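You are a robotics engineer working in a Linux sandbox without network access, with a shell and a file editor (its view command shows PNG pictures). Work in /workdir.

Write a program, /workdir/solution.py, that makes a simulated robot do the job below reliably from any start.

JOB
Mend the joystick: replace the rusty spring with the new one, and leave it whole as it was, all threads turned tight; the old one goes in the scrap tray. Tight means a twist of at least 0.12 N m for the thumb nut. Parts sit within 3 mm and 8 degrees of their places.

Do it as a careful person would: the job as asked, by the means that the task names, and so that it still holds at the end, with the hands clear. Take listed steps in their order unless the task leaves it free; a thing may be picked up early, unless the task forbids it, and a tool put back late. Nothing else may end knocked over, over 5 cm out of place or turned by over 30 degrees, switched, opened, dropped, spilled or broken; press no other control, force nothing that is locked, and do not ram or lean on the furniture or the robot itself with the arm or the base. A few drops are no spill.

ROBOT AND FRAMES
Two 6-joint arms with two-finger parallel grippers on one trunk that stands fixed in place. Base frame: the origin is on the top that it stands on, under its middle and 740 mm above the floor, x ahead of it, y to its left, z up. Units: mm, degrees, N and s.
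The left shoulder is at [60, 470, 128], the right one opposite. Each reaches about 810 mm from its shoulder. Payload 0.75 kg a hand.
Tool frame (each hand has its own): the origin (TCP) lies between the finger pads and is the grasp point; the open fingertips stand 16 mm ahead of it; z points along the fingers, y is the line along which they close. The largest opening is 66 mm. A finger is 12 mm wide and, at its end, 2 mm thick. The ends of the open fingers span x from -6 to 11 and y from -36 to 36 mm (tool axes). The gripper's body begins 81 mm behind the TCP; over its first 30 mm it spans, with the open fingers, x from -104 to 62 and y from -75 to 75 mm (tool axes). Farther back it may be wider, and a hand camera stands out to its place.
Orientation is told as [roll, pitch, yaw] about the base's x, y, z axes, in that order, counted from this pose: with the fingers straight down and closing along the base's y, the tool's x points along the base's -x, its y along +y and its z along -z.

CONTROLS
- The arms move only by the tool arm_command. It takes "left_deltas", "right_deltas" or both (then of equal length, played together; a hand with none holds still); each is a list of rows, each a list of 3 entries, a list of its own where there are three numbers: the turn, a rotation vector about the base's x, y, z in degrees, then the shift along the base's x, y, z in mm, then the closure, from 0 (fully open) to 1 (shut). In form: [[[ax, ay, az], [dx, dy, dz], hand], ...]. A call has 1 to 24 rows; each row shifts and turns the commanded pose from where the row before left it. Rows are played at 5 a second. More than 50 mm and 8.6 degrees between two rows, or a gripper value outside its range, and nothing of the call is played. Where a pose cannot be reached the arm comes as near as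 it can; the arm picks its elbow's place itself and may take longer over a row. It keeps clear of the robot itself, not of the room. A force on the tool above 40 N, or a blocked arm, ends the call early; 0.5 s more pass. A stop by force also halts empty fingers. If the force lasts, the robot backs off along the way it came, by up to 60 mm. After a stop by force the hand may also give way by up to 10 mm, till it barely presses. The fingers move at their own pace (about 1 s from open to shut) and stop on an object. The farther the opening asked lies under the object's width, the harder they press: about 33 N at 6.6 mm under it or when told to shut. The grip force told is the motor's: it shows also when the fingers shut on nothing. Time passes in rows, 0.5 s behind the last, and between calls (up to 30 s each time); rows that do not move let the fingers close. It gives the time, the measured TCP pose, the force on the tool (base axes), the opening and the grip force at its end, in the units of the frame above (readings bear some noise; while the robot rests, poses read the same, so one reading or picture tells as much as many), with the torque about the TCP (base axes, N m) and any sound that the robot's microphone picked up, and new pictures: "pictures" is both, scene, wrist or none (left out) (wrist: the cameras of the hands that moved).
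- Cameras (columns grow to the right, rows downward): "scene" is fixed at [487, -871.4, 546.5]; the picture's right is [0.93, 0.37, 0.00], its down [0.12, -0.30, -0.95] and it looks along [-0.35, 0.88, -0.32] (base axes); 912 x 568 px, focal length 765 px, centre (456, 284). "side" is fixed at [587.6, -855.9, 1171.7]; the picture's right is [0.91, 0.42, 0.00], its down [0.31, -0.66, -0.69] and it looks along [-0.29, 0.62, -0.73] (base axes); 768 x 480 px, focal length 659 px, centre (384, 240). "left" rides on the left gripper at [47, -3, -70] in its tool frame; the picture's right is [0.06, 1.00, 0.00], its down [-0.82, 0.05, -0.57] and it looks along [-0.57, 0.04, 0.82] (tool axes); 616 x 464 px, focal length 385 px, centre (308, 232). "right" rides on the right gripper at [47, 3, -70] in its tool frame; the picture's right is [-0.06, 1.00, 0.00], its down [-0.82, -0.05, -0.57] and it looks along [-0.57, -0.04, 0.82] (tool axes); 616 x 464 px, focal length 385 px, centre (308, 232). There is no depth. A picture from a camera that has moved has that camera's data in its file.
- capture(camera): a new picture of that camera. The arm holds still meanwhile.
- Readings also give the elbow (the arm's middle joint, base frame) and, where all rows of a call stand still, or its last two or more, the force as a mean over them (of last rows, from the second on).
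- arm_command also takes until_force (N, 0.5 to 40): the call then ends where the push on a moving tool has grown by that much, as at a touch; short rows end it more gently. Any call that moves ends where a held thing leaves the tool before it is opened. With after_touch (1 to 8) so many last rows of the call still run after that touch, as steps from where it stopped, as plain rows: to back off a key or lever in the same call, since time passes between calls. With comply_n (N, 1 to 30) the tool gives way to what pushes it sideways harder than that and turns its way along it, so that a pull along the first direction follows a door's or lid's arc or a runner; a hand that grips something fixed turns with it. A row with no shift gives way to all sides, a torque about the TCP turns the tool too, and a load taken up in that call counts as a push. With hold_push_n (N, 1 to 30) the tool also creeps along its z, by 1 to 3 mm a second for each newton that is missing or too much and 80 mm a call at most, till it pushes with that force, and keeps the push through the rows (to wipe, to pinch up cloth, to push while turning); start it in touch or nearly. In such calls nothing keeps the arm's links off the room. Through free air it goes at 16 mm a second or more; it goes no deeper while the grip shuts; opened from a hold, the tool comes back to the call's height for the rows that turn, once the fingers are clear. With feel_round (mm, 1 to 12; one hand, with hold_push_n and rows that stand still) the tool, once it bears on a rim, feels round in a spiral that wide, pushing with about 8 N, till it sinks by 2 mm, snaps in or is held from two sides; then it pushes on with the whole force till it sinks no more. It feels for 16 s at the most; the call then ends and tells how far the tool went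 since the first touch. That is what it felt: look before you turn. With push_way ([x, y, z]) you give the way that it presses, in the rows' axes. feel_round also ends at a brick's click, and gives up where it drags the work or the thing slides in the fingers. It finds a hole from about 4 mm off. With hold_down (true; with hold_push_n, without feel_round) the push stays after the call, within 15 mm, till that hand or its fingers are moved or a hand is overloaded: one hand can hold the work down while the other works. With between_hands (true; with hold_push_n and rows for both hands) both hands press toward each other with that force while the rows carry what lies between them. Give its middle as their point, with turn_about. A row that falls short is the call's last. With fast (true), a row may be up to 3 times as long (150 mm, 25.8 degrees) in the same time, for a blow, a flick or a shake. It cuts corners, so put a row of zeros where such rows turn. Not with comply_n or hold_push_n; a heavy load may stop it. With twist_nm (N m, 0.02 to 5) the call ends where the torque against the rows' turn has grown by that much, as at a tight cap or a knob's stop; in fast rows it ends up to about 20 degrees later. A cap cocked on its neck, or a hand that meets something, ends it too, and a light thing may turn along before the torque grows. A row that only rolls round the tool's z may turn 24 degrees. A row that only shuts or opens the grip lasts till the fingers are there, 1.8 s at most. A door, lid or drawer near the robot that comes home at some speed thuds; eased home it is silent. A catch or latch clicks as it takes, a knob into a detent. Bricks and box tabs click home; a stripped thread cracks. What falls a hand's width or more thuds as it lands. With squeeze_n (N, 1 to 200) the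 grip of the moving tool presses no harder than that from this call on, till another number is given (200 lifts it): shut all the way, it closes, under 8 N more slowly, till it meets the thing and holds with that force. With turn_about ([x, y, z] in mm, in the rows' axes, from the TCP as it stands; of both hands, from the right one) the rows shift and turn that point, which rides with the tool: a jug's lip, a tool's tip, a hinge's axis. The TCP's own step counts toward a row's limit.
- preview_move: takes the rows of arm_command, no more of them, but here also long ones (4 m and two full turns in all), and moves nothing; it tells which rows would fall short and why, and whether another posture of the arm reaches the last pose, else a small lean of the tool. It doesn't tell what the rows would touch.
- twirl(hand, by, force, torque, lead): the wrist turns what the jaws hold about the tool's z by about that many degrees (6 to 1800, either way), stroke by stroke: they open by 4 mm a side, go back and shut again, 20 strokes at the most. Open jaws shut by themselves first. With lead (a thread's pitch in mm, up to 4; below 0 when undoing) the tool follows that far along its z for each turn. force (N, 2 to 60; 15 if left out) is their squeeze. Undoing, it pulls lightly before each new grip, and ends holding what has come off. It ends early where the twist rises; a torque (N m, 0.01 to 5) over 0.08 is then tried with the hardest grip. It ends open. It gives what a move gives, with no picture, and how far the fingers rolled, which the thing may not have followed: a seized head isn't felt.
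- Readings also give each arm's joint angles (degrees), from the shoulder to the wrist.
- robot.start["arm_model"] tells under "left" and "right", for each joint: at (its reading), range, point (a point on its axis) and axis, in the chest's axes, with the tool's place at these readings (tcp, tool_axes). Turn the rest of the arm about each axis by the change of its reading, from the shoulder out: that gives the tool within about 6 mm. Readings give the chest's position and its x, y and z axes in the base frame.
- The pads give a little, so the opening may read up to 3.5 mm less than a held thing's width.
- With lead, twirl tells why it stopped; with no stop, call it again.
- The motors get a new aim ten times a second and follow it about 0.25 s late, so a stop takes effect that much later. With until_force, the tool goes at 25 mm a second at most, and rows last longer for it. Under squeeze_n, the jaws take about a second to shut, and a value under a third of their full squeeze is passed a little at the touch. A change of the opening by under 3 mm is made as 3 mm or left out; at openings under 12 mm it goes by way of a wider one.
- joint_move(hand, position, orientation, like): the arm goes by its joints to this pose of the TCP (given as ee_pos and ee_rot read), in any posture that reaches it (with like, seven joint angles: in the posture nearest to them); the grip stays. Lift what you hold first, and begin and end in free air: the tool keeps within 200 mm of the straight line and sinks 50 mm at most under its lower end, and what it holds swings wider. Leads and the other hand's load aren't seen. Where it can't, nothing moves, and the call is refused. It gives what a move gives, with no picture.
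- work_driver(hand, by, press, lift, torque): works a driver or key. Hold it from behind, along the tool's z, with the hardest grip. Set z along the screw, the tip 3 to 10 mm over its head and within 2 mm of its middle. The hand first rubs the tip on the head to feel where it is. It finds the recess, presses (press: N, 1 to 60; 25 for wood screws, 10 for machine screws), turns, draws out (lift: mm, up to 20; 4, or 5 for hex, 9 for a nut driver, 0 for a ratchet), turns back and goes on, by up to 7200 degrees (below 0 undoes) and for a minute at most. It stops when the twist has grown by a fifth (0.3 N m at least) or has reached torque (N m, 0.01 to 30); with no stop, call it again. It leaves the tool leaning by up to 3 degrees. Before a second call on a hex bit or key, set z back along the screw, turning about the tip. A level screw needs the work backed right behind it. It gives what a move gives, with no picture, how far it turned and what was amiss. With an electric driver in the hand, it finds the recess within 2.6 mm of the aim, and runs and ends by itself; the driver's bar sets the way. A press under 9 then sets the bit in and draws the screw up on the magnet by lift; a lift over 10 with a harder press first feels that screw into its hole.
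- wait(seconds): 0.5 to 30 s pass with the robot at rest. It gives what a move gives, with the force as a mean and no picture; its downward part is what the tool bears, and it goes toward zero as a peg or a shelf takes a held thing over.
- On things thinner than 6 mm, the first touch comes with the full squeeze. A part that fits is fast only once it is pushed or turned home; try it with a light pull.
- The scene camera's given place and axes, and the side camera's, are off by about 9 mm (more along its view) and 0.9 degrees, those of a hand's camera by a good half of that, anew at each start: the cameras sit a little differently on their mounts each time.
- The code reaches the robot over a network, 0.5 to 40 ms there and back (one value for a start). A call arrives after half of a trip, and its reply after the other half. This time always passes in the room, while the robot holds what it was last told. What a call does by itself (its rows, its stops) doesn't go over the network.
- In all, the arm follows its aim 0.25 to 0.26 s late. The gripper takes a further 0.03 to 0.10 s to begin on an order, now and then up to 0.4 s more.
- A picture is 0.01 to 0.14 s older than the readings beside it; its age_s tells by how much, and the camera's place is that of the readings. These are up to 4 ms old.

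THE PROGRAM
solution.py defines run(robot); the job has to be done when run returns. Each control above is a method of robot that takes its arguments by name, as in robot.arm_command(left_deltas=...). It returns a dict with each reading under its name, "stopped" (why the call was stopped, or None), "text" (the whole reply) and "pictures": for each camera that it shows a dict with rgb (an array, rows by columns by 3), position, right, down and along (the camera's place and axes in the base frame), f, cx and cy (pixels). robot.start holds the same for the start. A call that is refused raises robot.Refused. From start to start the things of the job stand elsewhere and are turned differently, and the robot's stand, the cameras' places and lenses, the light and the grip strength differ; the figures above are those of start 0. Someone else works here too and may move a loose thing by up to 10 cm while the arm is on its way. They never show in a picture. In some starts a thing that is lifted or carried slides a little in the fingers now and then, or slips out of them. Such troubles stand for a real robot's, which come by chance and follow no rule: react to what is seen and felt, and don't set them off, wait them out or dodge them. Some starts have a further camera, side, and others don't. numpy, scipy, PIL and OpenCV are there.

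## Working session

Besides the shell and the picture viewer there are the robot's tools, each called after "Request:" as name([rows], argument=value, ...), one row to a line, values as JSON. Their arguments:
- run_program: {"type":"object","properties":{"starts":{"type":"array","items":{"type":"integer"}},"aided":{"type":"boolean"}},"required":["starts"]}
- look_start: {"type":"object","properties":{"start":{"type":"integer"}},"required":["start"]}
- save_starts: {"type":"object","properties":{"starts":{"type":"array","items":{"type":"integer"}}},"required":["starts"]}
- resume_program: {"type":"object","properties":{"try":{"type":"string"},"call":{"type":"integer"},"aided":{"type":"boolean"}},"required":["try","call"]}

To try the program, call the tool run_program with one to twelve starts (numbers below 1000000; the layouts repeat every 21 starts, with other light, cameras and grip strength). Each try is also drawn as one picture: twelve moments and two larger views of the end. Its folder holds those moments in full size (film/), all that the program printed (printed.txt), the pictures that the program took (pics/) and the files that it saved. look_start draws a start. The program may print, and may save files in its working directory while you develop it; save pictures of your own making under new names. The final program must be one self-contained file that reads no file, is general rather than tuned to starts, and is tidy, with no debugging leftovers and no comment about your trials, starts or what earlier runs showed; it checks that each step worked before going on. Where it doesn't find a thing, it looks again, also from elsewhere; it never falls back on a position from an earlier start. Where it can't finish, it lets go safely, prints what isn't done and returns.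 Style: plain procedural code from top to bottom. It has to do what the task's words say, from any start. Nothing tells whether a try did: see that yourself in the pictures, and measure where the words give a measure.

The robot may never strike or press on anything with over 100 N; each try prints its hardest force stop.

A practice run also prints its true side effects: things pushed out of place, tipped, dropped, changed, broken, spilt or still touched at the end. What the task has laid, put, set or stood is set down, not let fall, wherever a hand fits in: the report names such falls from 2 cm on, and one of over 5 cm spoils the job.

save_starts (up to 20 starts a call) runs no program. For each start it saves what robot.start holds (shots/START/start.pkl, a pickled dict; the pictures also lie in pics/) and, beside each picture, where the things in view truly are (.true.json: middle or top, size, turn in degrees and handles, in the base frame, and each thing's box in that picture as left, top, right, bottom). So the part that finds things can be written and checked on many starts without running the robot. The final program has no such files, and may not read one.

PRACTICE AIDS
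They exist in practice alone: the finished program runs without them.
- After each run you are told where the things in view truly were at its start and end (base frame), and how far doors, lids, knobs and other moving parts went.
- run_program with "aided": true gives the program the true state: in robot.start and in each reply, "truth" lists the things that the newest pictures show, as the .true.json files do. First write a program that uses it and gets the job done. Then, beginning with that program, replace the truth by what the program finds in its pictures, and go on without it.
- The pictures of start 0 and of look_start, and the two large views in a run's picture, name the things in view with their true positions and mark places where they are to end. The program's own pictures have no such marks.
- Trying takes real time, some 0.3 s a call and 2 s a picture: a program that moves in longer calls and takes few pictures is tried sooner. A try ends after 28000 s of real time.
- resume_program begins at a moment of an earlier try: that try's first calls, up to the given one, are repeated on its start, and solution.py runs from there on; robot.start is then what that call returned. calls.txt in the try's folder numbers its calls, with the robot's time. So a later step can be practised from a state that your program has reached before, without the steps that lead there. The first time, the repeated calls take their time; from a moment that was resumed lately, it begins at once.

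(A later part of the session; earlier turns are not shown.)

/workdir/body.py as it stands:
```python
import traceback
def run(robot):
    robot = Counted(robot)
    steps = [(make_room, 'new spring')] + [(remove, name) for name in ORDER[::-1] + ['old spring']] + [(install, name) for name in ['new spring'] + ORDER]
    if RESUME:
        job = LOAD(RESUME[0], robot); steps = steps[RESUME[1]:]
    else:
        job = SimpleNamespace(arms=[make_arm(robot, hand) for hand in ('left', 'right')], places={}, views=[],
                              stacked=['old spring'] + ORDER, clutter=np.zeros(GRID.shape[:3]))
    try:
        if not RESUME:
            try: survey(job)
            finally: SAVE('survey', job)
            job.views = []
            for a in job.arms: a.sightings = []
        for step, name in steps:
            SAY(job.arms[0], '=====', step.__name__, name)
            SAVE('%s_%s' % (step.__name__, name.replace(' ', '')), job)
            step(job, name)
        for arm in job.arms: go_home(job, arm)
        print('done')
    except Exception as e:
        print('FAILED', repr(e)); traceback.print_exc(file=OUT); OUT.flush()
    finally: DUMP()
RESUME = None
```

```bash
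cd /workdir && ls && wc -l core.py plan.py see.py task.py dbg.py body.py && cat core.py
```

```text
body.py
common.py
core.py
dbg.py
dev.py
ed.py
fing.py
fit2.py
kin.py
lay.py
lg.sh
mk.sh
mont.py
off.py
old
ov.py
pics
plan.py
runs
see.py
shape.py
shots
solution.py
start0
t1.py
t2.py
t3.py
t4.py
task.py
tmp
vis.py
  500 core.py
  252 plan.py
  172 see.py
  517 task.py
   43 dbg.py
   25 body.py
 1509 total
import re
from types import SimpleNamespace

import cv2
import numpy as np
from scipy.ndimage import distance_transform_edt
from scipy.optimize import least_squares
from scipy.spatial.transform import Rotation

inv = np.linalg.inv
UP = np.array([0.0, 0.0, 1.0])
TOOL_DOWN = np.diag([-1.0, 1.0, -1.0])
JOINTS = [0, 1, 3, 4, 5, 6]
DEAD_BAND = np.array([0.25, 0.35, 0.42, 0.12, 0.15, 0.3])


class Trouble(Exception):
    """The job cannot go on."""


class Slipped(Exception):
    """The held part has left the fingers."""


# ---------------------------------------------------------------- geometry

def rot(vector):
    return Rotation.from_rotvec(vector, degrees=True).as_matrix()


def rotvec(matrix):
    return Rotation.from_matrix(matrix).as_rotvec(degrees=True)


def frame(place=(0, 0, 0), axes=np.eye(3)):
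    pose = np.zeros(np.broadcast_shapes(np.shape(place)[:-1], np.shape(axes)[:-2]) + (4, 4))
    pose[..., :3, :3], pose[..., :3, 3], pose[..., 3, 3] = axes, place, 1
    return pose


def upright(place, yaw=0.0):
    return frame(place, rot([0, 0, yaw]))


def carry(pose, points):
    return np.asarray(points) @ pose[:3, :3].T + pose[:3, 3]


def gap(a, b):
    turn = a[..., :3, :3] @ np.swapaxes(b[..., :3, :3], -1, -2)
    return np.concatenate([a[..., :3, 3] - b[..., :3, 3], rotvec(turn)], -1)


def nudged(pose, step):
    return frame(pose[:3, 3] + step[:3], rot(step[3:]) @ pose[:3, :3])


def raised(pose, height):
    return frame(height * UP) @ pose


def wrap(angle):
    return (angle + 180) % 360 - 180


def bearing_of(pose):
    return np.degrees(np.arctan2(-pose[0, 1], pose[1, 1]))


def attitude(bearing, lean=0.0):
    """Tool axes of a hand that leans back toward bearing by lean, its camera on the upper side."""
    return rot([0, 0, bearing]) @ rot([0, lean, 0]) @ TOOL_DOWN


# ---------------------------------------------------------------- shapes

def slab(a, b, corner, z0, z1, top=0.0, bottom=0.0, at=(0, 0)):
    arc = np.linspace(0, np.pi / 2, 7)
    levels = [(z1 - top * (1 - np.sin(u)), top * (1 - np.cos(u))) for u in arc[::2]]
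    levels += [(z0 + bottom * (1 - np.sin(u)), bottom * (1 - np.cos(u))) for u in arc[::2]]
    points = []
    for z, inset in levels:
        r = max(corner - inset, 0)
        for k, (sx, sy) in enumerate([(1, 1), (-1, 1), (-1, -1), (1, -1)]):
            points.append(np.c_[at[0] + sx * (a / 2 - inset - r) + r * np.cos(arc + k * np.pi / 2),
                                at[1] + sy * (b / 2 - inset - r) + r * np.sin(arc + k * np.pi / 2),
                                np.full(len(arc), z)])
    return np.vstack(points)


def lathe(profile, at=(0, 0)):
    t = np.linspace(0, 2 * np.pi, 48, endpoint=False)
    return np.vstack([np.c_[at[0] + r * np.cos(t), at[1] + r * np.sin(t), np.full(len(t), z)] for r, z in profile])


def fingers(width):
    tip = [(x, y, 17.0) for x in (-2.6, 7.4) for y in (0, 1.6)]
    root = [(x, y, -34.0) for x in (-19.4, 18.5) for y in (4.3, 22.4)]
    one = np.array(tip + root) + [0, width / 2, 0]
    return [one * [1, -1, 1], one]


def head_button(x):
    points = lathe([(5.4, -24), (5.4, -26.2), (4.6, -27)])
    return points[:, [0, 2, 1]] + [x, 0, 18]


BASE = [slab(170, 150, 8.7, 0, 36, 8.3, 9), lathe([(36, 36), (33.2, 41), (26, 45.5), (16, 49), (8, 50)]),
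        lathe([(11, 44)], (60, 45))] + [slab(15.2, 11.2, 1, 39.3, 39.3, at=(x, -56.4)) for x in (-16, -38, -60)]
SHOULDER, THREAD_START, STUD = 214.5, 227.0, 247.0
LEAN = 44.0


def part(seat, body, marks, lean=0.0, pad=(2, 0, 0), height=0.0, keyed=False):
    """seat: its underside's height on the stick; pad: the tool point that grips its axis at that height."""
    hull = np.vstack(body)
    return SimpleNamespace(seat=seat, body=body, shape=body + marks, hull=np.vstack([hull, hull * [1, 1, 0]]), lean=lean,
                           pad=np.array(pad, float), height=height, keyed=keyed, width=np.ptp(hull[:, 0]),
                           radius=np.hypot(*hull[:, :2].T).max(), top=hull[:, 2].max())


SPRING = part(50, [lathe([(15, 1.5), (15, 28.5), (14.5, 29.6), (13.5, 30)])], [lathe([(12.2, 28.5)])], LEAN, (2, 0, 12), 18)
PARTS = {
    'old spring': SPRING,
    'new spring': SPRING,
    'cup': part(80, [lathe([(19, 0), (19, 9.5), (12, 16)])], [lathe([(12, 16)]), lathe([(6.8, 16)])], LEAN, (-3.7, 0, 16), 2),
    'collar': part(96, [lathe([(13.1, 16)])], [lathe([(6.8, 16)])], LEAN, (-3.7, 0, 16), 2.5),
    'rest': part(112, [slab(56, 68, 14, 0, 16, 2, 2)], [slab(9.8, 9.8, 0, 16, 16)], LEAN, (-3.7, 0, 16), 2, True),
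    'grip': part(128, [slab(32, 40, 11, 0, 60, 2, 2)], [slab(9.8, 9.8, 0, 60, 60)], height=53, keyed=True),
    'head': part(188, [head_button(9), head_button(-9), slab(44, 48, 10, 0, 32, 5, 4.3)], [slab(9.8, 9.8, 0, 32, 32)],
                 height=27, keyed=True),
    'nut': part(221, [lathe([(10.4, 5), (10.4, 14.3), (9.3, 16)])], [lathe([(3.25, 16)])], pad=(0, 0, 0), height=19.5),
    'cap': part(238, [lathe([(9, 0), (9, 13), (7.7, 15), (6.4, 16)])], [], height=19),
    'tray': part(0, [slab(130, 110, 12, 22, 25)], [], keyed=True),
    'joystick': part(0, BASE, [], keyed=True),
}
ORDER = ['cup', 'collar', 'rest', 'grip', 'head', 'nut', 'cap']


def stick_shape(stacked):
    shape = BASE + [c + PARTS[name].seat * UP for name in stacked for c in PARTS[name].body]
    top = shape[-1][:, 2].max() if stacked else 50
    if top < SHOULDER:
        shape.append(slab(8.9, 8.9, 0.5, top, SHOULDER))
    if top < STUD:
        shape.append(lathe([(3, max(top, SHOULDER)), (3, STUD - 0.7), (2.3, STUD)]))
    return shape


# ---------------------------------------------------------------- outlines in pictures

def lens(picture):
    return np.array([picture['f'], picture['cx'] - 0.5, picture['cy'] - 0.5])


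def camera_pose(picture):
    u, _, v = np.linalg.svd(np.c_[picture['right'], picture['down'], picture['along']])
    return frame(picture['position'], u @ v)


def project(k, points):
    return points[..., :2] / points[..., 2:] * k[0] + k[1:]


def contrast(rgb):
    image = np.sqrt(cv2.GaussianBlur(rgb.astype(np.float32), (0, 0), 0.7) + 8) * 16
    grey = image.mean(2, keepdims=True)
    return grey + 2 * (image - grey)


def outline(k, cloud, step):
    cloud = cloud[cloud[:, 2] > 8]
    if len(cloud) < 4:
        return None
    flat = project(k, cloud)
    hull = cv2.convexHull(flat.astype(np.float32), returnPoints=False)[:, 0]
    hull = np.r_[hull, hull[0]]
    side = np.diff(flat[hull], axis=0)
    length = np.hypot(*side.T) + 1e-9
    run = np.r_[0, np.cumsum(length)]
    at = np.arange(step / 2, run[-1], step)
    i = np.searchsorted(run, at) - 1
    part = ((at - run[i]) / length[i])[:, None]
    pixels = flat[hull[i]] + part * side[i]
    nearness = (1 - part) / cloud[hull[i], 2:] + part / cloud[hull[i + 1], 2:]
    points = np.c_[(pixels - k[1:]) / k[0], np.ones(len(at))] / nearness
    return points, pixels, np.c_[side[i, 1], -side[i, 0]] / length[i, None], flat[hull]


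def paint(mask, polygon, margin):
    polygon = np.clip(polygon, -8000, 8000).round().astype(np.int32)
    cv2.fillConvexPoly(mask, polygon, 1)
    if margin:
        cv2.polylines(mask, [polygon], True, 1, 2 * margin)


def shade(view, clouds, margin=4, mask=None):
    mask = np.zeros(view.image.shape[:2], np.uint8) if mask is None else mask.copy()
    for cloud in clouds:
        shape = outline(view.k, cloud, 1e6)
        if shape:
            paint(mask, shape[3], margin)
    return mask


def contours(view, clouds, hidden, step=4):
    hidden = hidden.copy()
    rows, columns = hidden.shape
    found = [(np.zeros((0, 3)), np.zeros((0, 2)), np.zeros((0, 2)), np.zeros(0, int))]
    for index in reversed(range(len(clouds))):
        shape = outline(view.k, clouds[index], step)
        if shape is None:
            continue
        points, pixels, normals, polygon = shape
        seen = (pixels > 4).all(1) & (pixels < [columns - 5, rows - 5]).all(1)
        at = pixels[seen].round().astype(int)
        seen[seen] = hidden[at[:, 1], at[:, 0]] == 0
        found.append((points[seen], pixels[seen], normals[seen], np.full(seen.sum(), index)))
        paint(hidden, polygon, 3)
    return [np.concatenate(x) for x in zip(*found)]


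def sample(image, pixels):
    pixels = pixels.astype(np.float32)
    return cv2.remap(image, pixels[..., 0], pixels[..., 1], cv2.INTER_LINEAR, borderMode=cv2.BORDER_REPLICATE)


def edges(image, pixels, normals, reach):
    t = np.arange(-reach - 1, reach + 1.01, 0.5)
    along = np.c_[-normals[:, 1], normals[:, 0]]
    line = pixels[:, None] + t[None, :, None] * normals[:, None]
    profile = sum(sample(image, line + s * along[:, None]) for s in (-1.5, 0, 1.5)) / 3
    slope, t = np.linalg.norm(profile[:, 4:] - profile[:, :-4], axis=2) / 2, t[2:-2]
    peak = np.zeros_like(slope)
    middle = slope[:, 1:-1]
    peak[:, 1:-1] = middle * (middle >= slope[:, 2:]) * (middle > slope[:, :-2])
    j = np.clip((np.sqrt(peak) * np.exp(-0.5 * (t / reach) ** 2)).argmax(1), 1, len(t) - 2)
    i = np.arange(len(j))
    a, b, c = slope[i, j - 1], slope[i, j], slope[i, j + 1]
    return t[j] + 0.25 * np.clip((a - c) / np.minimum(a - 2 * b + c, -1e-6), -1, 1), peak[i, j]


def edge_maps(view, hidden):
    """Edge strength for each of eight directions, blank where the picture is hidden."""
    gx, gy = (cv2.Sobel(view.image, cv2.CV_32F, *order) / 8 for order in ((1, 0), (0, 1)))
    maps = []
    for angle in np.arange(8) * np.pi / 8:
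        c, n = float(np.cos(angle)), float(np.sin(angle))
        edge = np.linalg.norm(gx * c + gy * n, axis=2) - 0.5 * np.linalg.norm(gy * c - gx * n, axis=2)
        edge = cv2.dilate(np.where(hidden, 0, np.clip(edge, 0, 8)).astype(np.float32), np.ones((5, 5)))
        maps.append(cv2.GaussianBlur(edge, (0, 0), 2))
    return maps


def slide_onto(view, maps, shape, pose, reach, keep=None):
    """Shift shape in its own level, by up to reach pixels, to where its outline meets the most edges."""
    points, pixels, normals, _ = contours(view, [carry(pose, c) for c in shape], np.zeros(maps[0].shape, np.uint8))
    if keep:
        points, pixels, normals = (x[keep(carry(inv(pose), points))] for x in (points, pixels, normals))
    if len(points) < 8:
        return pose
    size = 2 * reach + 1
    votes = np.zeros((size, size), np.float32)
    maps = [np.pad(m, reach) for m in maps]
    sectors = np.round(np.arctan2(normals[:, 1], normals[:, 0]) / np.pi * 8).astype(int) % 8
    for (x, y), sector in zip(pixels.round().astype(int), sectors):
        votes += maps[sector][y:y + size, x:x + size]
    down, right = np.array(np.unravel_index(votes.argmax(), votes.shape)) - reach
    middle, level = np.median(points, 0), pose[:3, 2]
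    ray = middle + np.array([right, down, 0]) * middle[2] / view.k[0]
    return frame(ray * (middle @ level) / (ray @ level) - middle) @ pose


def track(view, shape, pose, hidden, spread, reaches, prior, keep=None):
    """Fit the outline of shape, posed in the camera's frame, to the picture's edges.

    spread: how far (mm, degrees, along and about the shape's own axes) it may lie from prior.
    """
    stiffness = np.diag(1 / np.asarray(spread, float) ** 2)
    for reach in reaches:
        points, pixels, normals, _ = contours(view, [carry(pose, c) for c in shape], hidden)
        own = carry(inv(pose), points)
        if keep:
            points, pixels, normals, own = (x[keep(own)] for x in (points, pixels, normals, own))
        if len(points) < 8:
            return pose, 0.0
        offset, strength = edges(view.image, pixels, normals, reach)
        pull = np.c_[normals, -(normals * points[:, :2]).sum(1) / points[:, 2]] * view.k[0] / points[:, 2:]
        pull = pull @ pose[:3, :3]
        slope = np.c_[pull, np.radians(np.cross(own, pull))]
        astray = gap(inv(prior) @ pose, np.eye(4))
        step = np.zeros(6)
        for _ in range(5):
            miss = offset - slope @ step
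            weight = np.clip(strength / 8, 0, 1) ** 2 / (1 + (4 * miss / reach) ** 2) ** 2
            knowledge = slope.T @ (slope * weight[:, None]) * 2 / reach + stiffness
            step = np.linalg.solve(knowledge, slope.T @ (weight * offset) * 2 / reach - stiffness @ astray)
        pose = pose @ frame(step[:3], rot(step[3:]))
    return pose, np.sum((abs(miss) < 1) & (strength > 3)) / max(len(miss), 30)


# ---------------------------------------------------------------- the arms

def chain(model, angles):
    """The tool's poses at these joint angles."""
    pose = frame(128 * UP)
    for j, angle in zip(JOINTS, np.moveaxis(angles, -1, 0)):
        axis, point = np.array(model['axis'][j]), np.array(model['point'][j])
        turn = rot(np.multiply.outer(angle - model['at'][j], axis / np.linalg.norm(axis)))
        pose = pose @ frame(point - turn @ point, turn)
    u, _, v = np.linalg.svd(np.array(model['tool_axes']).T)
    return pose @ frame(model['tcp'], u @ v)


def posture(model, poses):
    """Joint angles for tool poses in closed form, with the elbow's and the wrist's places."""
    shoulder, elbow, wrist = (np.array(model['point'][j]) + 128 * UP for j in (1, 3, 5))
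    upper, fore = np.linalg.norm(elbow - shoulder), np.linalg.norm(wrist - elbow)
    ahead = np.cross(model['axis'][1], UP)
    rise = [np.arctan2(v[2], v @ ahead) for v in (elbow - shoulder, wrist - elbow)]
    wrist = poses[..., :3, 3] - poses[..., :3, 2] * np.linalg.norm(wrist - 128 * UP - model['tcp'])
    x, y, z = np.moveaxis(wrist - shoulder, -1, 0)
    span, heading = np.sqrt(x * x + y * y + z * z), np.arctan2(y, x)
    corner = lambda a, b: np.arccos(np.clip((a * a + span * span - b * b) / (2 * a * span), -1, 1))
    first, second = np.arcsin(z / span) + corner(upper, fore), np.arcsin(z / span) - corner(fore, upper)
    toward = lambda slope: np.stack([np.cos(heading) * np.cos(slope), np.sin(heading) * np.cos(slope), np.sin(slope)], -1)
    along, under = toward(second), toward(second - np.pi / 2)
    tool = [poses[..., :3, i] for i in range(3)]
    dot = lambda a, b: (a * b).sum(-1)
    angles = np.degrees(np.stack([
        heading, rise[0] - first, first - second - rise[0] + rise[1],
        np.arctan2(dot(tool[2], np.cross(along, under)), dot(tool[2], under)),
        np.arccos(np.clip(dot(tool[2], along), -1, 1)),
        np.arctan2(dot(along, tool[1]), -dot(along, tool[0]))], -1))
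    angles[..., 1:3] += [model['at'][1], model['at'][3]]
    angles[..., [0, 3, 5]] *= np.sign(model['axis'][0][2])
    return angles, shoulder + upper * toward(first), wrist


def solve(model, poses):
    angles = posture(model, poses)[0]
    return angles + wrap(angles - posture(model, chain(model, angles))[0])


def note(arm, reply):
    arm.reply = reply
    arm.angles = np.array(reply[arm.hand + '_joint angles'])[JOINTS]
    turn = Rotation.from_euler('xyz', reply[arm.hand + '_ee_rot'], degrees=True).as_matrix()
    arm.read = frame(reply[arm.hand + '_ee_pos'], turn @ TOOL_DOWN)
    arm.width = reply[arm.hand + '_gripper_width']
    arm.force = np.array(reply[arm.hand + '_ft_force'])
    arm.pose = true_pose(arm, arm.angles, arm.read, arm.offsets)
    LOG(arm, reply)
    return reply


def true_pose(arm, angles, read, offsets):
    return chain(arm.model, angles + offsets) @ inv(chain(arm.model, angles)) @ read


def make_arm(robot, hand):
    arm = SimpleNamespace(robot=robot, hand=hand, model=robot.start['arm_model'][hand], offsets=np.zeros(6),
                          slack=np.zeros(6), closure=0.0, sightings=[], load=None, held=None, away=False)
    note(arm, robot.start)
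    arm.aim = frame(arm.read[:3, 3] + 5 * UP, TOOL_DOWN)
    arm.shoulder = np.array(arm.model['point'][1])
    arm.camera = arm.told_camera = inv(arm.read) @ camera_pose(robot.start['pictures'][hand])
    return arm


def as_rows(arm, steps):
    return {arm.hand + '_deltas': [[list(map(float, s[3:])), list(map(float, s[:3])), float(arm.closure)] for s in steps]}


def command(arm, steps, **options):
    """Play shift-and-turn steps and keep track of the commanded pose, which no reading tells."""
    for first in range(0, len(steps), 24):
        batch = steps[first:first + 24]
        lead = gap(arm.aim, arm.read)
        stopped = note(arm, arm.robot.arm_command(**as_rows(arm, batch), **options))['stopped']
        row = re.search(r'row (\d+)', stopped or '')
        for step in batch[:int(row.group(1))] if row else batch:
            arm.aim = nudged(arm.aim, step)
        if stopped and 'measured' in stopped:
            arm.aim = arm.read.copy()
        elif 'out of reach' in arm.reply['text']:
            arm.aim = nudged(arm.read, lead)
        elif stopped and row:
            step = batch[min(int(row.group(1)), len(batch)) - 1]
            arm.aim = nudged(arm.aim, -step * (gap(arm.aim, arm.read) @ step) / (step @ step + 1e-9))
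        if arm.load and arm.width < PARTS[arm.load].width - 8:
            raise Slipped
        if stopped:
            break
    return arm.reply


def line(start, end, pace=25.0):
    way = gap(end, start)
    count = int(np.ceil(max(np.linalg.norm(way[:3]) / pace, np.linalg.norm(way[3:]) / 7, 1)))
    share = np.arange(1, count + 1)[:, None] / count
    return frame(start[:3, 3] + share * way[:3], rot(share * way[3:]) @ start[:3, :3])


def sweep(model, start, end):
    """Poses on the way that turns all joints evenly."""
    poses = chain(model, np.linspace(*solve(model, np.array([start, end])), 150))
    steps = gap(poses[1:], poses[:-1])
    rows = np.cumsum(np.maximum(np.linalg.norm(steps[:, :3], axis=1) / 28, np.linalg.norm(steps[:, 3:], axis=1) / 5.5))
    return poses[1:][np.searchsorted(rows, np.linspace(0, rows[-1], int(rows[-1]) + 2)[1:] - 1e-9).clip(0, 148)]


def follow(arm, path, rest=0, **options):
    """Take the true tool pose along a path, with the joints' friction fed forward."""
    bias = inv(chain(arm.model, arm.angles)) @ arm.read
    lead = lambda: wrap(solve(arm.model, arm.aim @ inv(bias)) - arm.angles)
    first = last = arm.angles
    sag, slack, aims = lead() - arm.slack, arm.slack, [arm.aim]
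    for angles in solve(arm.model, path @ inv(bias)) - arm.offsets:
        turning = np.clip((angles - last) / 0.08, -1, 1)
        slack, last = slack + abs(turning) * (np.sign(turning) * DEAD_BAND - slack), angles
        aims.append(chain(arm.model, angles + sag + slack) @ bias)
    command(arm, list(gap(np.array(aims[1:]), np.array(aims[:-1]))) + [np.zeros(6)] * rest, **options)
    bias = inv(chain(arm.model, arm.angles)) @ arm.read
    left = np.clip(lead() - sag, -DEAD_BAND, DEAD_BAND)
    arm.slack = left + 0.5 * (slack - left) * (abs(arm.angles - first) > 0.3)
    return gap(path[-1], arm.pose)


def in_reach(arm, path):
    """Whether the robot would take the hand along the path without meeting itself or a joint's limit."""
    path = path[np.linspace(0, len(path) - 1, min(len(path), 24)).round().astype(int)]
    aims = chain(arm.model, solve(arm.model, path) - arm.offsets)
    steps = gap(aims, np.concatenate([[arm.aim], aims[:-1]]))
    text = arm.robot.preview_move(**as_rows(arm, steps))['text']
    if 'every row is in reach' not in text: SAY(arm, 'preview', text[:300])
    return 'every row is in reach' in text


def move(arm, target, pace=25.0, rest=0, **options):
    return follow(arm, line(arm.pose, target, pace), rest, **options)


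def roll(arm, degrees, rise=0.0, pace=23.0, **options):
    """Turn the wrist alone, anticlockwise as seen from behind the hand."""
    count = int(abs(degrees) / pace) + 1
    back = -arm.aim[:3, 2]
    return command(arm, [np.r_[back * rise, back * degrees] / count] * count, **options)


def retreat(arm, aim):
    """Go back to an earlier commanded pose, which takes off a push that has built up since."""
    path = np.concatenate([[arm.aim], line(arm.aim, aim, 5)])
    command(arm, list(gap(path[1:], path[:-1])))


def settle(arm, target, within=1.2, tries=4, pace=25.0):
    for _ in range(tries):
        miss = move(arm, target, pace, rest=1)
        if np.linalg.norm(miss[:3] * [1, 1, 0.7]) < within and np.linalg.norm(miss[3:]) < within:
            break
    return miss


def jaws(arm, opening, **options):
    arm.closure = float(np.clip(1 - opening / 66, 0, 1))
    command(arm, [np.zeros(6)] * 2, **options)
    return arm.width


def look(arm):
    picture = arm.robot.capture(camera=arm.hand)['pictures'][arm.hand]
    view = SimpleNamespace(arm=arm, rgb=picture['rgb'], image=contrast(picture['rgb']), k=lens(picture),
                           angles=arm.angles, read=arm.read, width=arm.width, load=arm.load, held=arm.held)
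    PIC(arm, view)
    return view


def eye(view):
    return true_pose(view.arm, view.angles, view.read, view.arm.offsets) @ view.arm.camera


def finger_shade(view):
    clouds = [np.vstack([f, f[4:] * [1.2, 1, 1] + [0, 0, -12]]) for f in fingers(view.width)]
    return shade(view, [carry(inv(view.arm.camera), c) for c in clouds], 6)


def hand_shade(view):
    load = [carry(inv(view.arm.camera) @ view.held, PARTS[view.load].hull)] if view.load else []
    return shade(view, load, 5, finger_shade(view))


def find_camera(view):
    """Measure the camera's place on the hand from the fingers in its picture."""
    arm, nothing = view.arm, np.zeros(view.image.shape[:2], np.uint8)
    told, shape = inv(arm.told_camera), fingers(view.width)
    near_tip = lambda own: own[:, 2] > -20
    guess = slide_onto(view, edge_maps(view, nothing), shape, told, 60, near_tip)
    tool, quality = track(view, shape, guess, nothing, [8, 8, 8, 0.1, 0.1, 0.2], (24, 20, 14, 10, 7, 5, 3, 2, 2), told, near_tip)
    return quality, inv(tool)
```

```bash
cd /workdir && cat plan.py && cat dbg.py body.py
```

```text
# ---------------------------------------------------------------- room to move

LOW, HIGH = np.array([-172, -102, 25, -170, 10, -174]), np.array([172, 69, 151, 170, 126, 174])
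CELL = 6.0
GRID = np.stack(np.meshgrid(np.arange(-210, 600, CELL), np.arange(-630, 630, CELL), np.arange(3, 282, CELL), indexing='ij'), -1)
HAND = np.array([(-3, y, -93, 26) for y in (-55, -18, 18, 55)] +
                [(50, 0, -84, 14), (-95, 0, -120, 32), (-55, 0, -128, 24), (-10, 0, -125, 30), (0, 0, -162, 32)], float)
FINGER = np.array([(2, 2, 12, 6), (1, 4, 0, 9), (0, 8, -18, 15), (0, 14, -42, 22), (0, 14, -66, 22)], float)
ABOVE_STUD = STUD + 28


def block(place, radius, top, half=(0, 0), bottom=-50.0):
    """An upright box with rounded corners; with no half sizes, a cylinder."""
    return SimpleNamespace(pose=place if np.ndim(place) == 2 else frame([*place, 0]), radius=radius, half=half,
                           bottom=bottom, top=top)


def robot_blocks(job):
    blocks = [block((0, 0), 50, 60), block((-3, 0), 40, 100)]
    blocks += [block((24 - 0.32 * z, 0), 28, z + 30, bottom=z - 30) for z in range(130, 560, 60)]
    for arm in job.arms:
        x, y, _ = arm.shoulder
        blocks += [block((x, y), 108, 15), block((x, y), 75, 85), block((x, y), 55, 165), block((x - 130, y), 10, 55, (65, 45))]
    return blocks


def block_around(pose, name):
    hull = PARTS[name].hull
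    half = abs(hull[:, :2]).max(0)
    radius = 8.0 if PARTS[name].keyed else half[0]
    return block(pose, radius, pose[2, 3] + PARTS[name].top, half - radius)


def thing_blocks(job, skip=()):
    blocks = []
    for name, pose in job.places.items():
        if name == 'joystick':
            blocks += [block(pose, 8, 39, (77, 67)), block(pose, 30, 48)]
            if 'stick' not in skip:
                blocks.append(block(pose, 8, STUD))
                blocks += [block_around(raised(pose, PARTS[n].seat), n) for n in job.stacked]
        elif name == 'tray':
            blocks += [block(pose @ frame([63 * s, 0, 0]), 2, 25, (0, 53)) for s in (-1, 1)]
            blocks += [block(pose @ frame([0, 53 * s, 0]), 2, 25, (63, 0)) for s in (-1, 1)]
        elif name not in skip:
            blocks.append(block_around(pose, name))
    return blocks


def beside(thing, points):
    own = abs((points[..., :2] - thing.pose[:2, 3]) @ thing.pose[:2, :2]) - thing.half
    return np.hypot(*np.moveaxis(np.maximum(own, 0), -1, 0)) - thing.radius


def distance(job, points, skip=()):
    """How far points lie from the mapped clutter, the robot's fixed parts and the known things."""
    index = np.clip(np.round((points - GRID[0, 0, 0]) / CELL).astype(int), 0, np.array(GRID.shape[:3]) - 1)
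    z = points[..., 2]
    best = np.hypot(job.clutter[tuple(np.moveaxis(index, -1, 0))], np.maximum(z - GRID[0, 0, -1, 2], 0))
    for thing in robot_blocks(job) + thing_blocks(job, skip):
        above = np.maximum(np.maximum(z - thing.top, thing.bottom - z), 0)
        best = np.minimum(best, np.hypot(np.maximum(beside(thing, points), 0), above))
    return best


def hand_balls(width):
    return np.vstack([HAND] + [(FINGER + [0, width / 2, 0, 0]) * [1, side, 1, 1] for side in (-1, 1)])


def loaded_balls(arm):
    if not arm.load:
        return hand_balls(arm.width)
    hull = PARTS[arm.load].hull
    points = np.vstack([hull[::len(hull) // 40], [[0, 0, 0], PARTS[arm.load].top * UP]])
    return np.vstack([hand_balls(arm.width), np.c_[carry(arm.held, points), np.ones(len(points))]])


def room(job, arm, poses, balls, skip=()):
    """For each tool pose, the millimetres that the arm has to spare; joint limits count in too."""
    angles, elbow, wrist = posture(arm.model, poses)
    angles = angles - arm.offsets
    spare = 20 * np.minimum(angles - LOW, HIGH - angles).min(-1)
    points = np.einsum('...ij,kj->...ki', poses[..., :3, :3], balls[:, :3]) + poses[..., None, :3, 3]
    forearm = wrist[..., None, :] + (elbow - wrist)[..., None, :] * np.linspace(0, 0.8, 6)[:, None]
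    free = np.minimum(distance(job, points, skip), points[..., 2] + 40)
    return np.min([spare, (free - balls[:, 3]).min(-1), distance(job, forearm).min(-1) - 34], 0)


def route(job, arm, start, end, balls):
    """A clear way from start to end: straight up, across by the joints, by a detour if need be, and straight down."""
    spare = lambda poses: room(job, arm, poses, balls)

    def exits(pose):
        least = min(spare(pose) - 2, 8)
        tops = [raised(pose, h) for h in (0, 15, 35, 70, 120, 180, 240, 300) if h == 0 or pose[2, 3] + h < 420]
        return [top for top in tops if spare(top) > 12 and spare(line(pose, top, 12)).min() > least]

    def join(pairs):
        for a, b in pairs:
            path = sweep(arm.model, a, b)
            away = np.linalg.norm(path[:, None, :3, 3] - [a[:3, 3], b[:3, 3]], axis=2)
            if (spare(path) > np.minimum((spare(np.array([a, b])) + 0.1 * away).min(1) - 3, 22)).all():
                return a, path
        return None

    ups, downs = exits(start), exits(end)
    direct = join(sorted(((a, b) for a in ups for b in downs), key=lambda pair: pair[0][2, 3] + pair[1][2, 3]))
    if direct:
        return np.concatenate([line(start, direct[0]), direct[1], line(direct[1][-1], end)])
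    middle = solve(arm.model, np.array([start, end])).mean(0)
    strays = np.random.default_rng(0).normal(size=(300, 6)) * np.linspace(0.3, 1.3, 300)[:, None] * [20, 25, 25, 30, 30, 20]
    vias = chain(arm.model, np.clip(middle + strays, LOW + 3, HIGH - 3))
    for via in vias[(spare(vias) > 30) & (vias[:, 2, 3] > 150) & (vias[:, 2, 2] < -0.3)][:25]:
        out = join([(a, via) for a in ups])
        back = out and join([(via, b) for b in downs])
        if back:
            return np.concatenate([line(start, out[0]), out[1], back[1], line(back[1][-1], end)])
    return None


def off_shoulder(arm, place, turn):
    """The bearing from place to the arm's shoulder, turned by so much toward the robot's front."""
    x, y = arm.shoulder[:2] - place[:2]
    return np.degrees(np.arctan2(y, x)) - turn * np.sign(arm.shoulder[1])


def overlook(arm, x, y, turn=50):
    """A high pose over the arm's own half of the table, with the camera looking straight down."""
    place = np.array([x, y * np.sign(arm.shoulder[1]), 370.0])
    return frame(place, attitude(off_shoulder(arm, place, turn), 35))


def go_home(job, arm):
    if arm.away and not any(travel(job, arm, overlook(arm, x, 420)) for x in (300, 260, 340)):
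        raise Trouble('the %s arm has no clear way back' % arm.hand)
    arm.away = False


def travel(job, arm, target, drop=0):
    """Go to target by a clear way, if there is one and the hand can come down from there by drop."""
    balls = loaded_balls(arm)
    path = route(job, arm, arm.pose, target, balls) if room(job, arm, target, balls) > 0 else None
    if path is None:
        SAY(arm, 'no route to', target[:3, 3], round(bearing_of(target)), 'room', room(job, arm, np.array([arm.pose, target]), balls))
        return False
    for other in job.arms:
        if other is not arm:
            go_home(job, other)
    if not in_reach(arm, np.concatenate([path, line(target, raised(target, -drop), 40)])):
        return False
    arm.away = True
    for piece in np.array_split(path, len(path) // 12 + 1):
        miss = follow(arm, piece)
        if np.linalg.norm(miss[:3]) > 25 or np.linalg.norm(miss[3:]) > 10:
            raise Trouble('the %s arm was held up on its way' % arm.hand)
    move(arm, target, rest=2)
    return True


def come_over(job, arm, place, holds, height):
    """Go to that height over the first of the holds on place that has a clear way, and return this hold."""
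    for hold in holds[:12]:
        if travel(job, arm, raised(place @ hold, height), height):
            return hold
    raise Trouble('the %s arm has no clear way to its next place' % arm.hand)


def grasp(name, bearing, lean=None):
    """The tool's pose in the part's frame."""
    part = PARTS[name]
    if lean in (None, part.lean):
        return frame(part.height * UP - attitude(bearing, part.lean) @ part.pad, attitude(bearing, part.lean))
    return frame(max(part.height, 8) * UP - attitude(bearing, lean) @ [2, 0, 12], attitude(bearing, lean))


def grasps(name, lean=None):
    return [grasp(name, bearing, lean) for bearing in ((90, 270) if PARTS[name].keyed else range(0, 360, 10))]


def opening(name):
    return min(PARTS[name].width + 22, 66)


def ease(arm, poses):
    """A mild liking for postures near the middle of the joints' ranges."""
    angles = posture(arm.model, poses)[0] - arm.offsets
    cramped = np.maximum(8 - np.minimum(angles - LOW, HIGH - angles), 0).sum(-1)
    stretched = np.maximum(abs(angles[..., 2] - 107) - 35, 0)
    return -2 * cramped - 0.3 * stretched - abs(angles - [0, 0, 95, 0, 75, 0]) @ [0, 0, 0.03, 0.03, 0.02, 0.008]


def ranked(job, arm, name, place, holds, rise, skip, cost=0):
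    """The holds on a part at place that can be come down to from rise above, the roomiest first."""
    tools = place @ np.array(holds)
    columns = np.stack([raised(tools, h) for h in np.linspace(0, rise, 5)], 1)
    spare = room(job, arm, columns, hand_balls(opening(name)), skip).min(-1)
    return [holds[i] for i in np.argsort(cost - np.minimum(spare, 28) - ease(arm, tools)) if spare[i] > 3]


def nearest_first(job, name):
    return sorted(job.arms, key=lambda arm: np.linalg.norm(arm.shoulder - job.places[name][:3, 3]))


def seat_of(job, name):
    return raised(job.places['joystick'], PARTS[name].seat)


def stick_grasps(job, arm, name, holds=None):
    return ranked(job, arm, name, seat_of(job, name), holds or grasps(name), ABOVE_STUD - PARTS[name].seat, ['stick'])


def table_grasps(job, arm, name, holds=None):
    return ranked(job, arm, name, job.places[name], holds or grasps(name), 60, [name])


def parking_spots(job, arm, name, hold, keep_clear=()):
    """Poses on the table for a part held by hold, the roomiest and nearest first."""
    part, places = PARTS[name], GRID[::3, ::3, 0].reshape(-1, 3) * [1, 1, 0]
    far = np.linalg.norm(places - job.places['joystick'][:3, 3], axis=1)
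    spare = distance(job, places + 3 * UP) - part.radius
    spare = np.minimum(spare, beside(block_around(job.places['tray'], 'tray'), places) - part.radius)
    for x, y, z, r in keep_clear:
        sideways = np.maximum(np.hypot(places[:, 0] - x, places[:, 1] - y) - part.radius, 0)
        spare = np.minimum(spare, np.hypot(sideways, max(z - part.top, 0)) - r)
    good = (spare > 16) & (far < 360)
    if not good.any():
        return []
    yaws = np.arange(0, 360, 20)
    poses = frame(places[good, None], rot(yaws[:, None] * UP)).reshape(-1, 4, 4)
    spare = np.minimum(np.repeat(spare[good], len(yaws)), room(job, arm, poses @ hold, hand_balls(opening(name))))
    merit = np.minimum(spare, 30) + ease(arm, poses @ hold) - 0.015 * np.repeat(far[good], len(yaws))
    return [poses[i] for i in np.argsort(-merit)[:60] if spare[i] > 8]


def claim(name, place, hold):
    """Balls that cover a part and the hand that takes it."""
    balls = hand_balls(opening(name))
    return list(np.c_[carry(place @ hold, balls[:, :3]), balls[:, 3]]) + [np.r_[place[:3, 3], PARTS[name].radius]]


def plan_parking(job, arm, name, hold):
    """Spots for a part that leave room for the grasps still to come."""
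    keep_clear = []
    if 'new spring' in job.places:
        holds = next(filter(None, (table_grasps(job, other, 'new spring') for other in nearest_first(job, 'new spring'))), [])
        keep_clear += claim('new spring', job.places['new spring'], holds[0]) if holds else []
    for later in job.stacked[1:4] if 'old spring' in job.stacked else []:
        spots = parking_spots(job, arm, later, grasp(later, 90), keep_clear)
        keep_clear += claim(later, spots[0], grasp(later, 90)) if spots else []
    return parking_spots(job, arm, name, hold, keep_clear) or parking_spots(job, arm, name, hold)

import pickle
np.set_printoptions(linewidth=200, suppress=True, precision=1)
DBG = SimpleNamespace(calls=[], n=0, pics=0, draws=0, save=True)
import sys, os
OUT = sys.stdout if os.getcwd() == '/workdir' and 'robot_link' not in sys.argv[0] else open('log.txt', 'w')
def LOG(arm, reply):
    DBG.calls.append(dict(hand=arm.hand, pose=arm.pose, aim=getattr(arm, 'aim', None), **{k: v for k, v in reply.items() if k not in ('pictures', 'arm_model', 'truth')}))
    if reply.get('stopped') or 'heard' in reply.get('text', ''):
        SAY(arm, '!!', (reply.get('stopped') or '')[:100], [l for l in reply['text'].split('\n') if l.startswith('heard')], arm.pose[:3, 3], arm.force)
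def PIC(arm, view):
    view.number = DBG.pics; DBG.pics += 1
def DRAW(view, shape, pose, hidden):
    if not DBG.save: return
    im = view.rgb[:, :, ::-1].copy()
    for p in contours(view, [carry(pose, c) for c in shape], hidden)[1]: im[int(p[1] + .5), int(p[0] + .5)] = (0, 0, 255)
    cv2.imwrite('o%03d_%03d.png' % (view.number, DBG.draws), im); DBG.draws += 1
def SAY(arm, *a):
    print('[%s c%d v%d t%.0f]' % (arm.hand[0], getattr(arm.robot, 'n', 0), DBG.pics - 1, arm.reply['time_s']), *a, file=OUT, flush=True)
def DUMP():
    pickle.dump(DBG.calls, open('log.pkl', 'wb'))
class Counted:
    def __init__(s, robot): s.r = robot; s.n = 0; s.start = robot.start; s.Refused = robot.Refused
    def __getattr__(s, name):
        f = getattr(s.r, name)
        def g(*a, **k):
            r = f(*a, **k); s.n += 1
            return r
        return g
def SAVE(name, job):
    robot = job.arms[0].robot
    for a in job.arms: a.robot = None
    keep = [v.image for v in job.views]
    for v in job.views: v.image = None
    pickle.dump((robot.n, DBG.pics, job), open('state_%s.pkl' % name, 'wb'))
    for v, i in zip(job.views, keep): v.image = i
    for a in job.arms: a.robot = robot
    print('CHECKPOINT', name, 'call', robot.n, file=OUT)
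def LOAD(path, robot):
    robot.n, DBG.pics, job = pickle.load(open(path, 'rb'))
    for a in job.arms: a.robot = robot
    for v in job.views: v.image = contrast(v.rgb)
    return job
import traceback
def run(robot):
    robot = Counted(robot)
    steps = [(make_room, 'new spring')] + [(remove, name) for name in ORDER[::-1] + ['old spring']] + [(install, name) for name in ['new spring'] + ORDER]
    if RESUME:
        job = LOAD(RESUME[0], robot); steps = steps[RESUME[1]:]
    else:
        job = SimpleNamespace(arms=[make_arm(robot, hand) for hand in ('left', 'right')], places={}, views=[],
                              stacked=['old spring'] + ORDER, clutter=np.zeros(GRID.shape[:3]))
    try:
        if not RESUME:
            try: survey(job)
            finally: SAVE('survey', job)
            job.views = []
            for a in job.arms: a.sightings = []
        for step, name in steps:
            SAY(job.arms[0], '=====', step.__name__, name)
            SAVE('%s_%s' % (step.__name__, name.replace(' ', '')), job)
            step(job, name)
        for arm in job.arms: go_home(job, arm)
        print('done')
    except Exception as e:
        print('FAILED', repr(e)); traceback.print_exc(file=OUT); OUT.flush()
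    finally: DUMP()
RESUME = None
```

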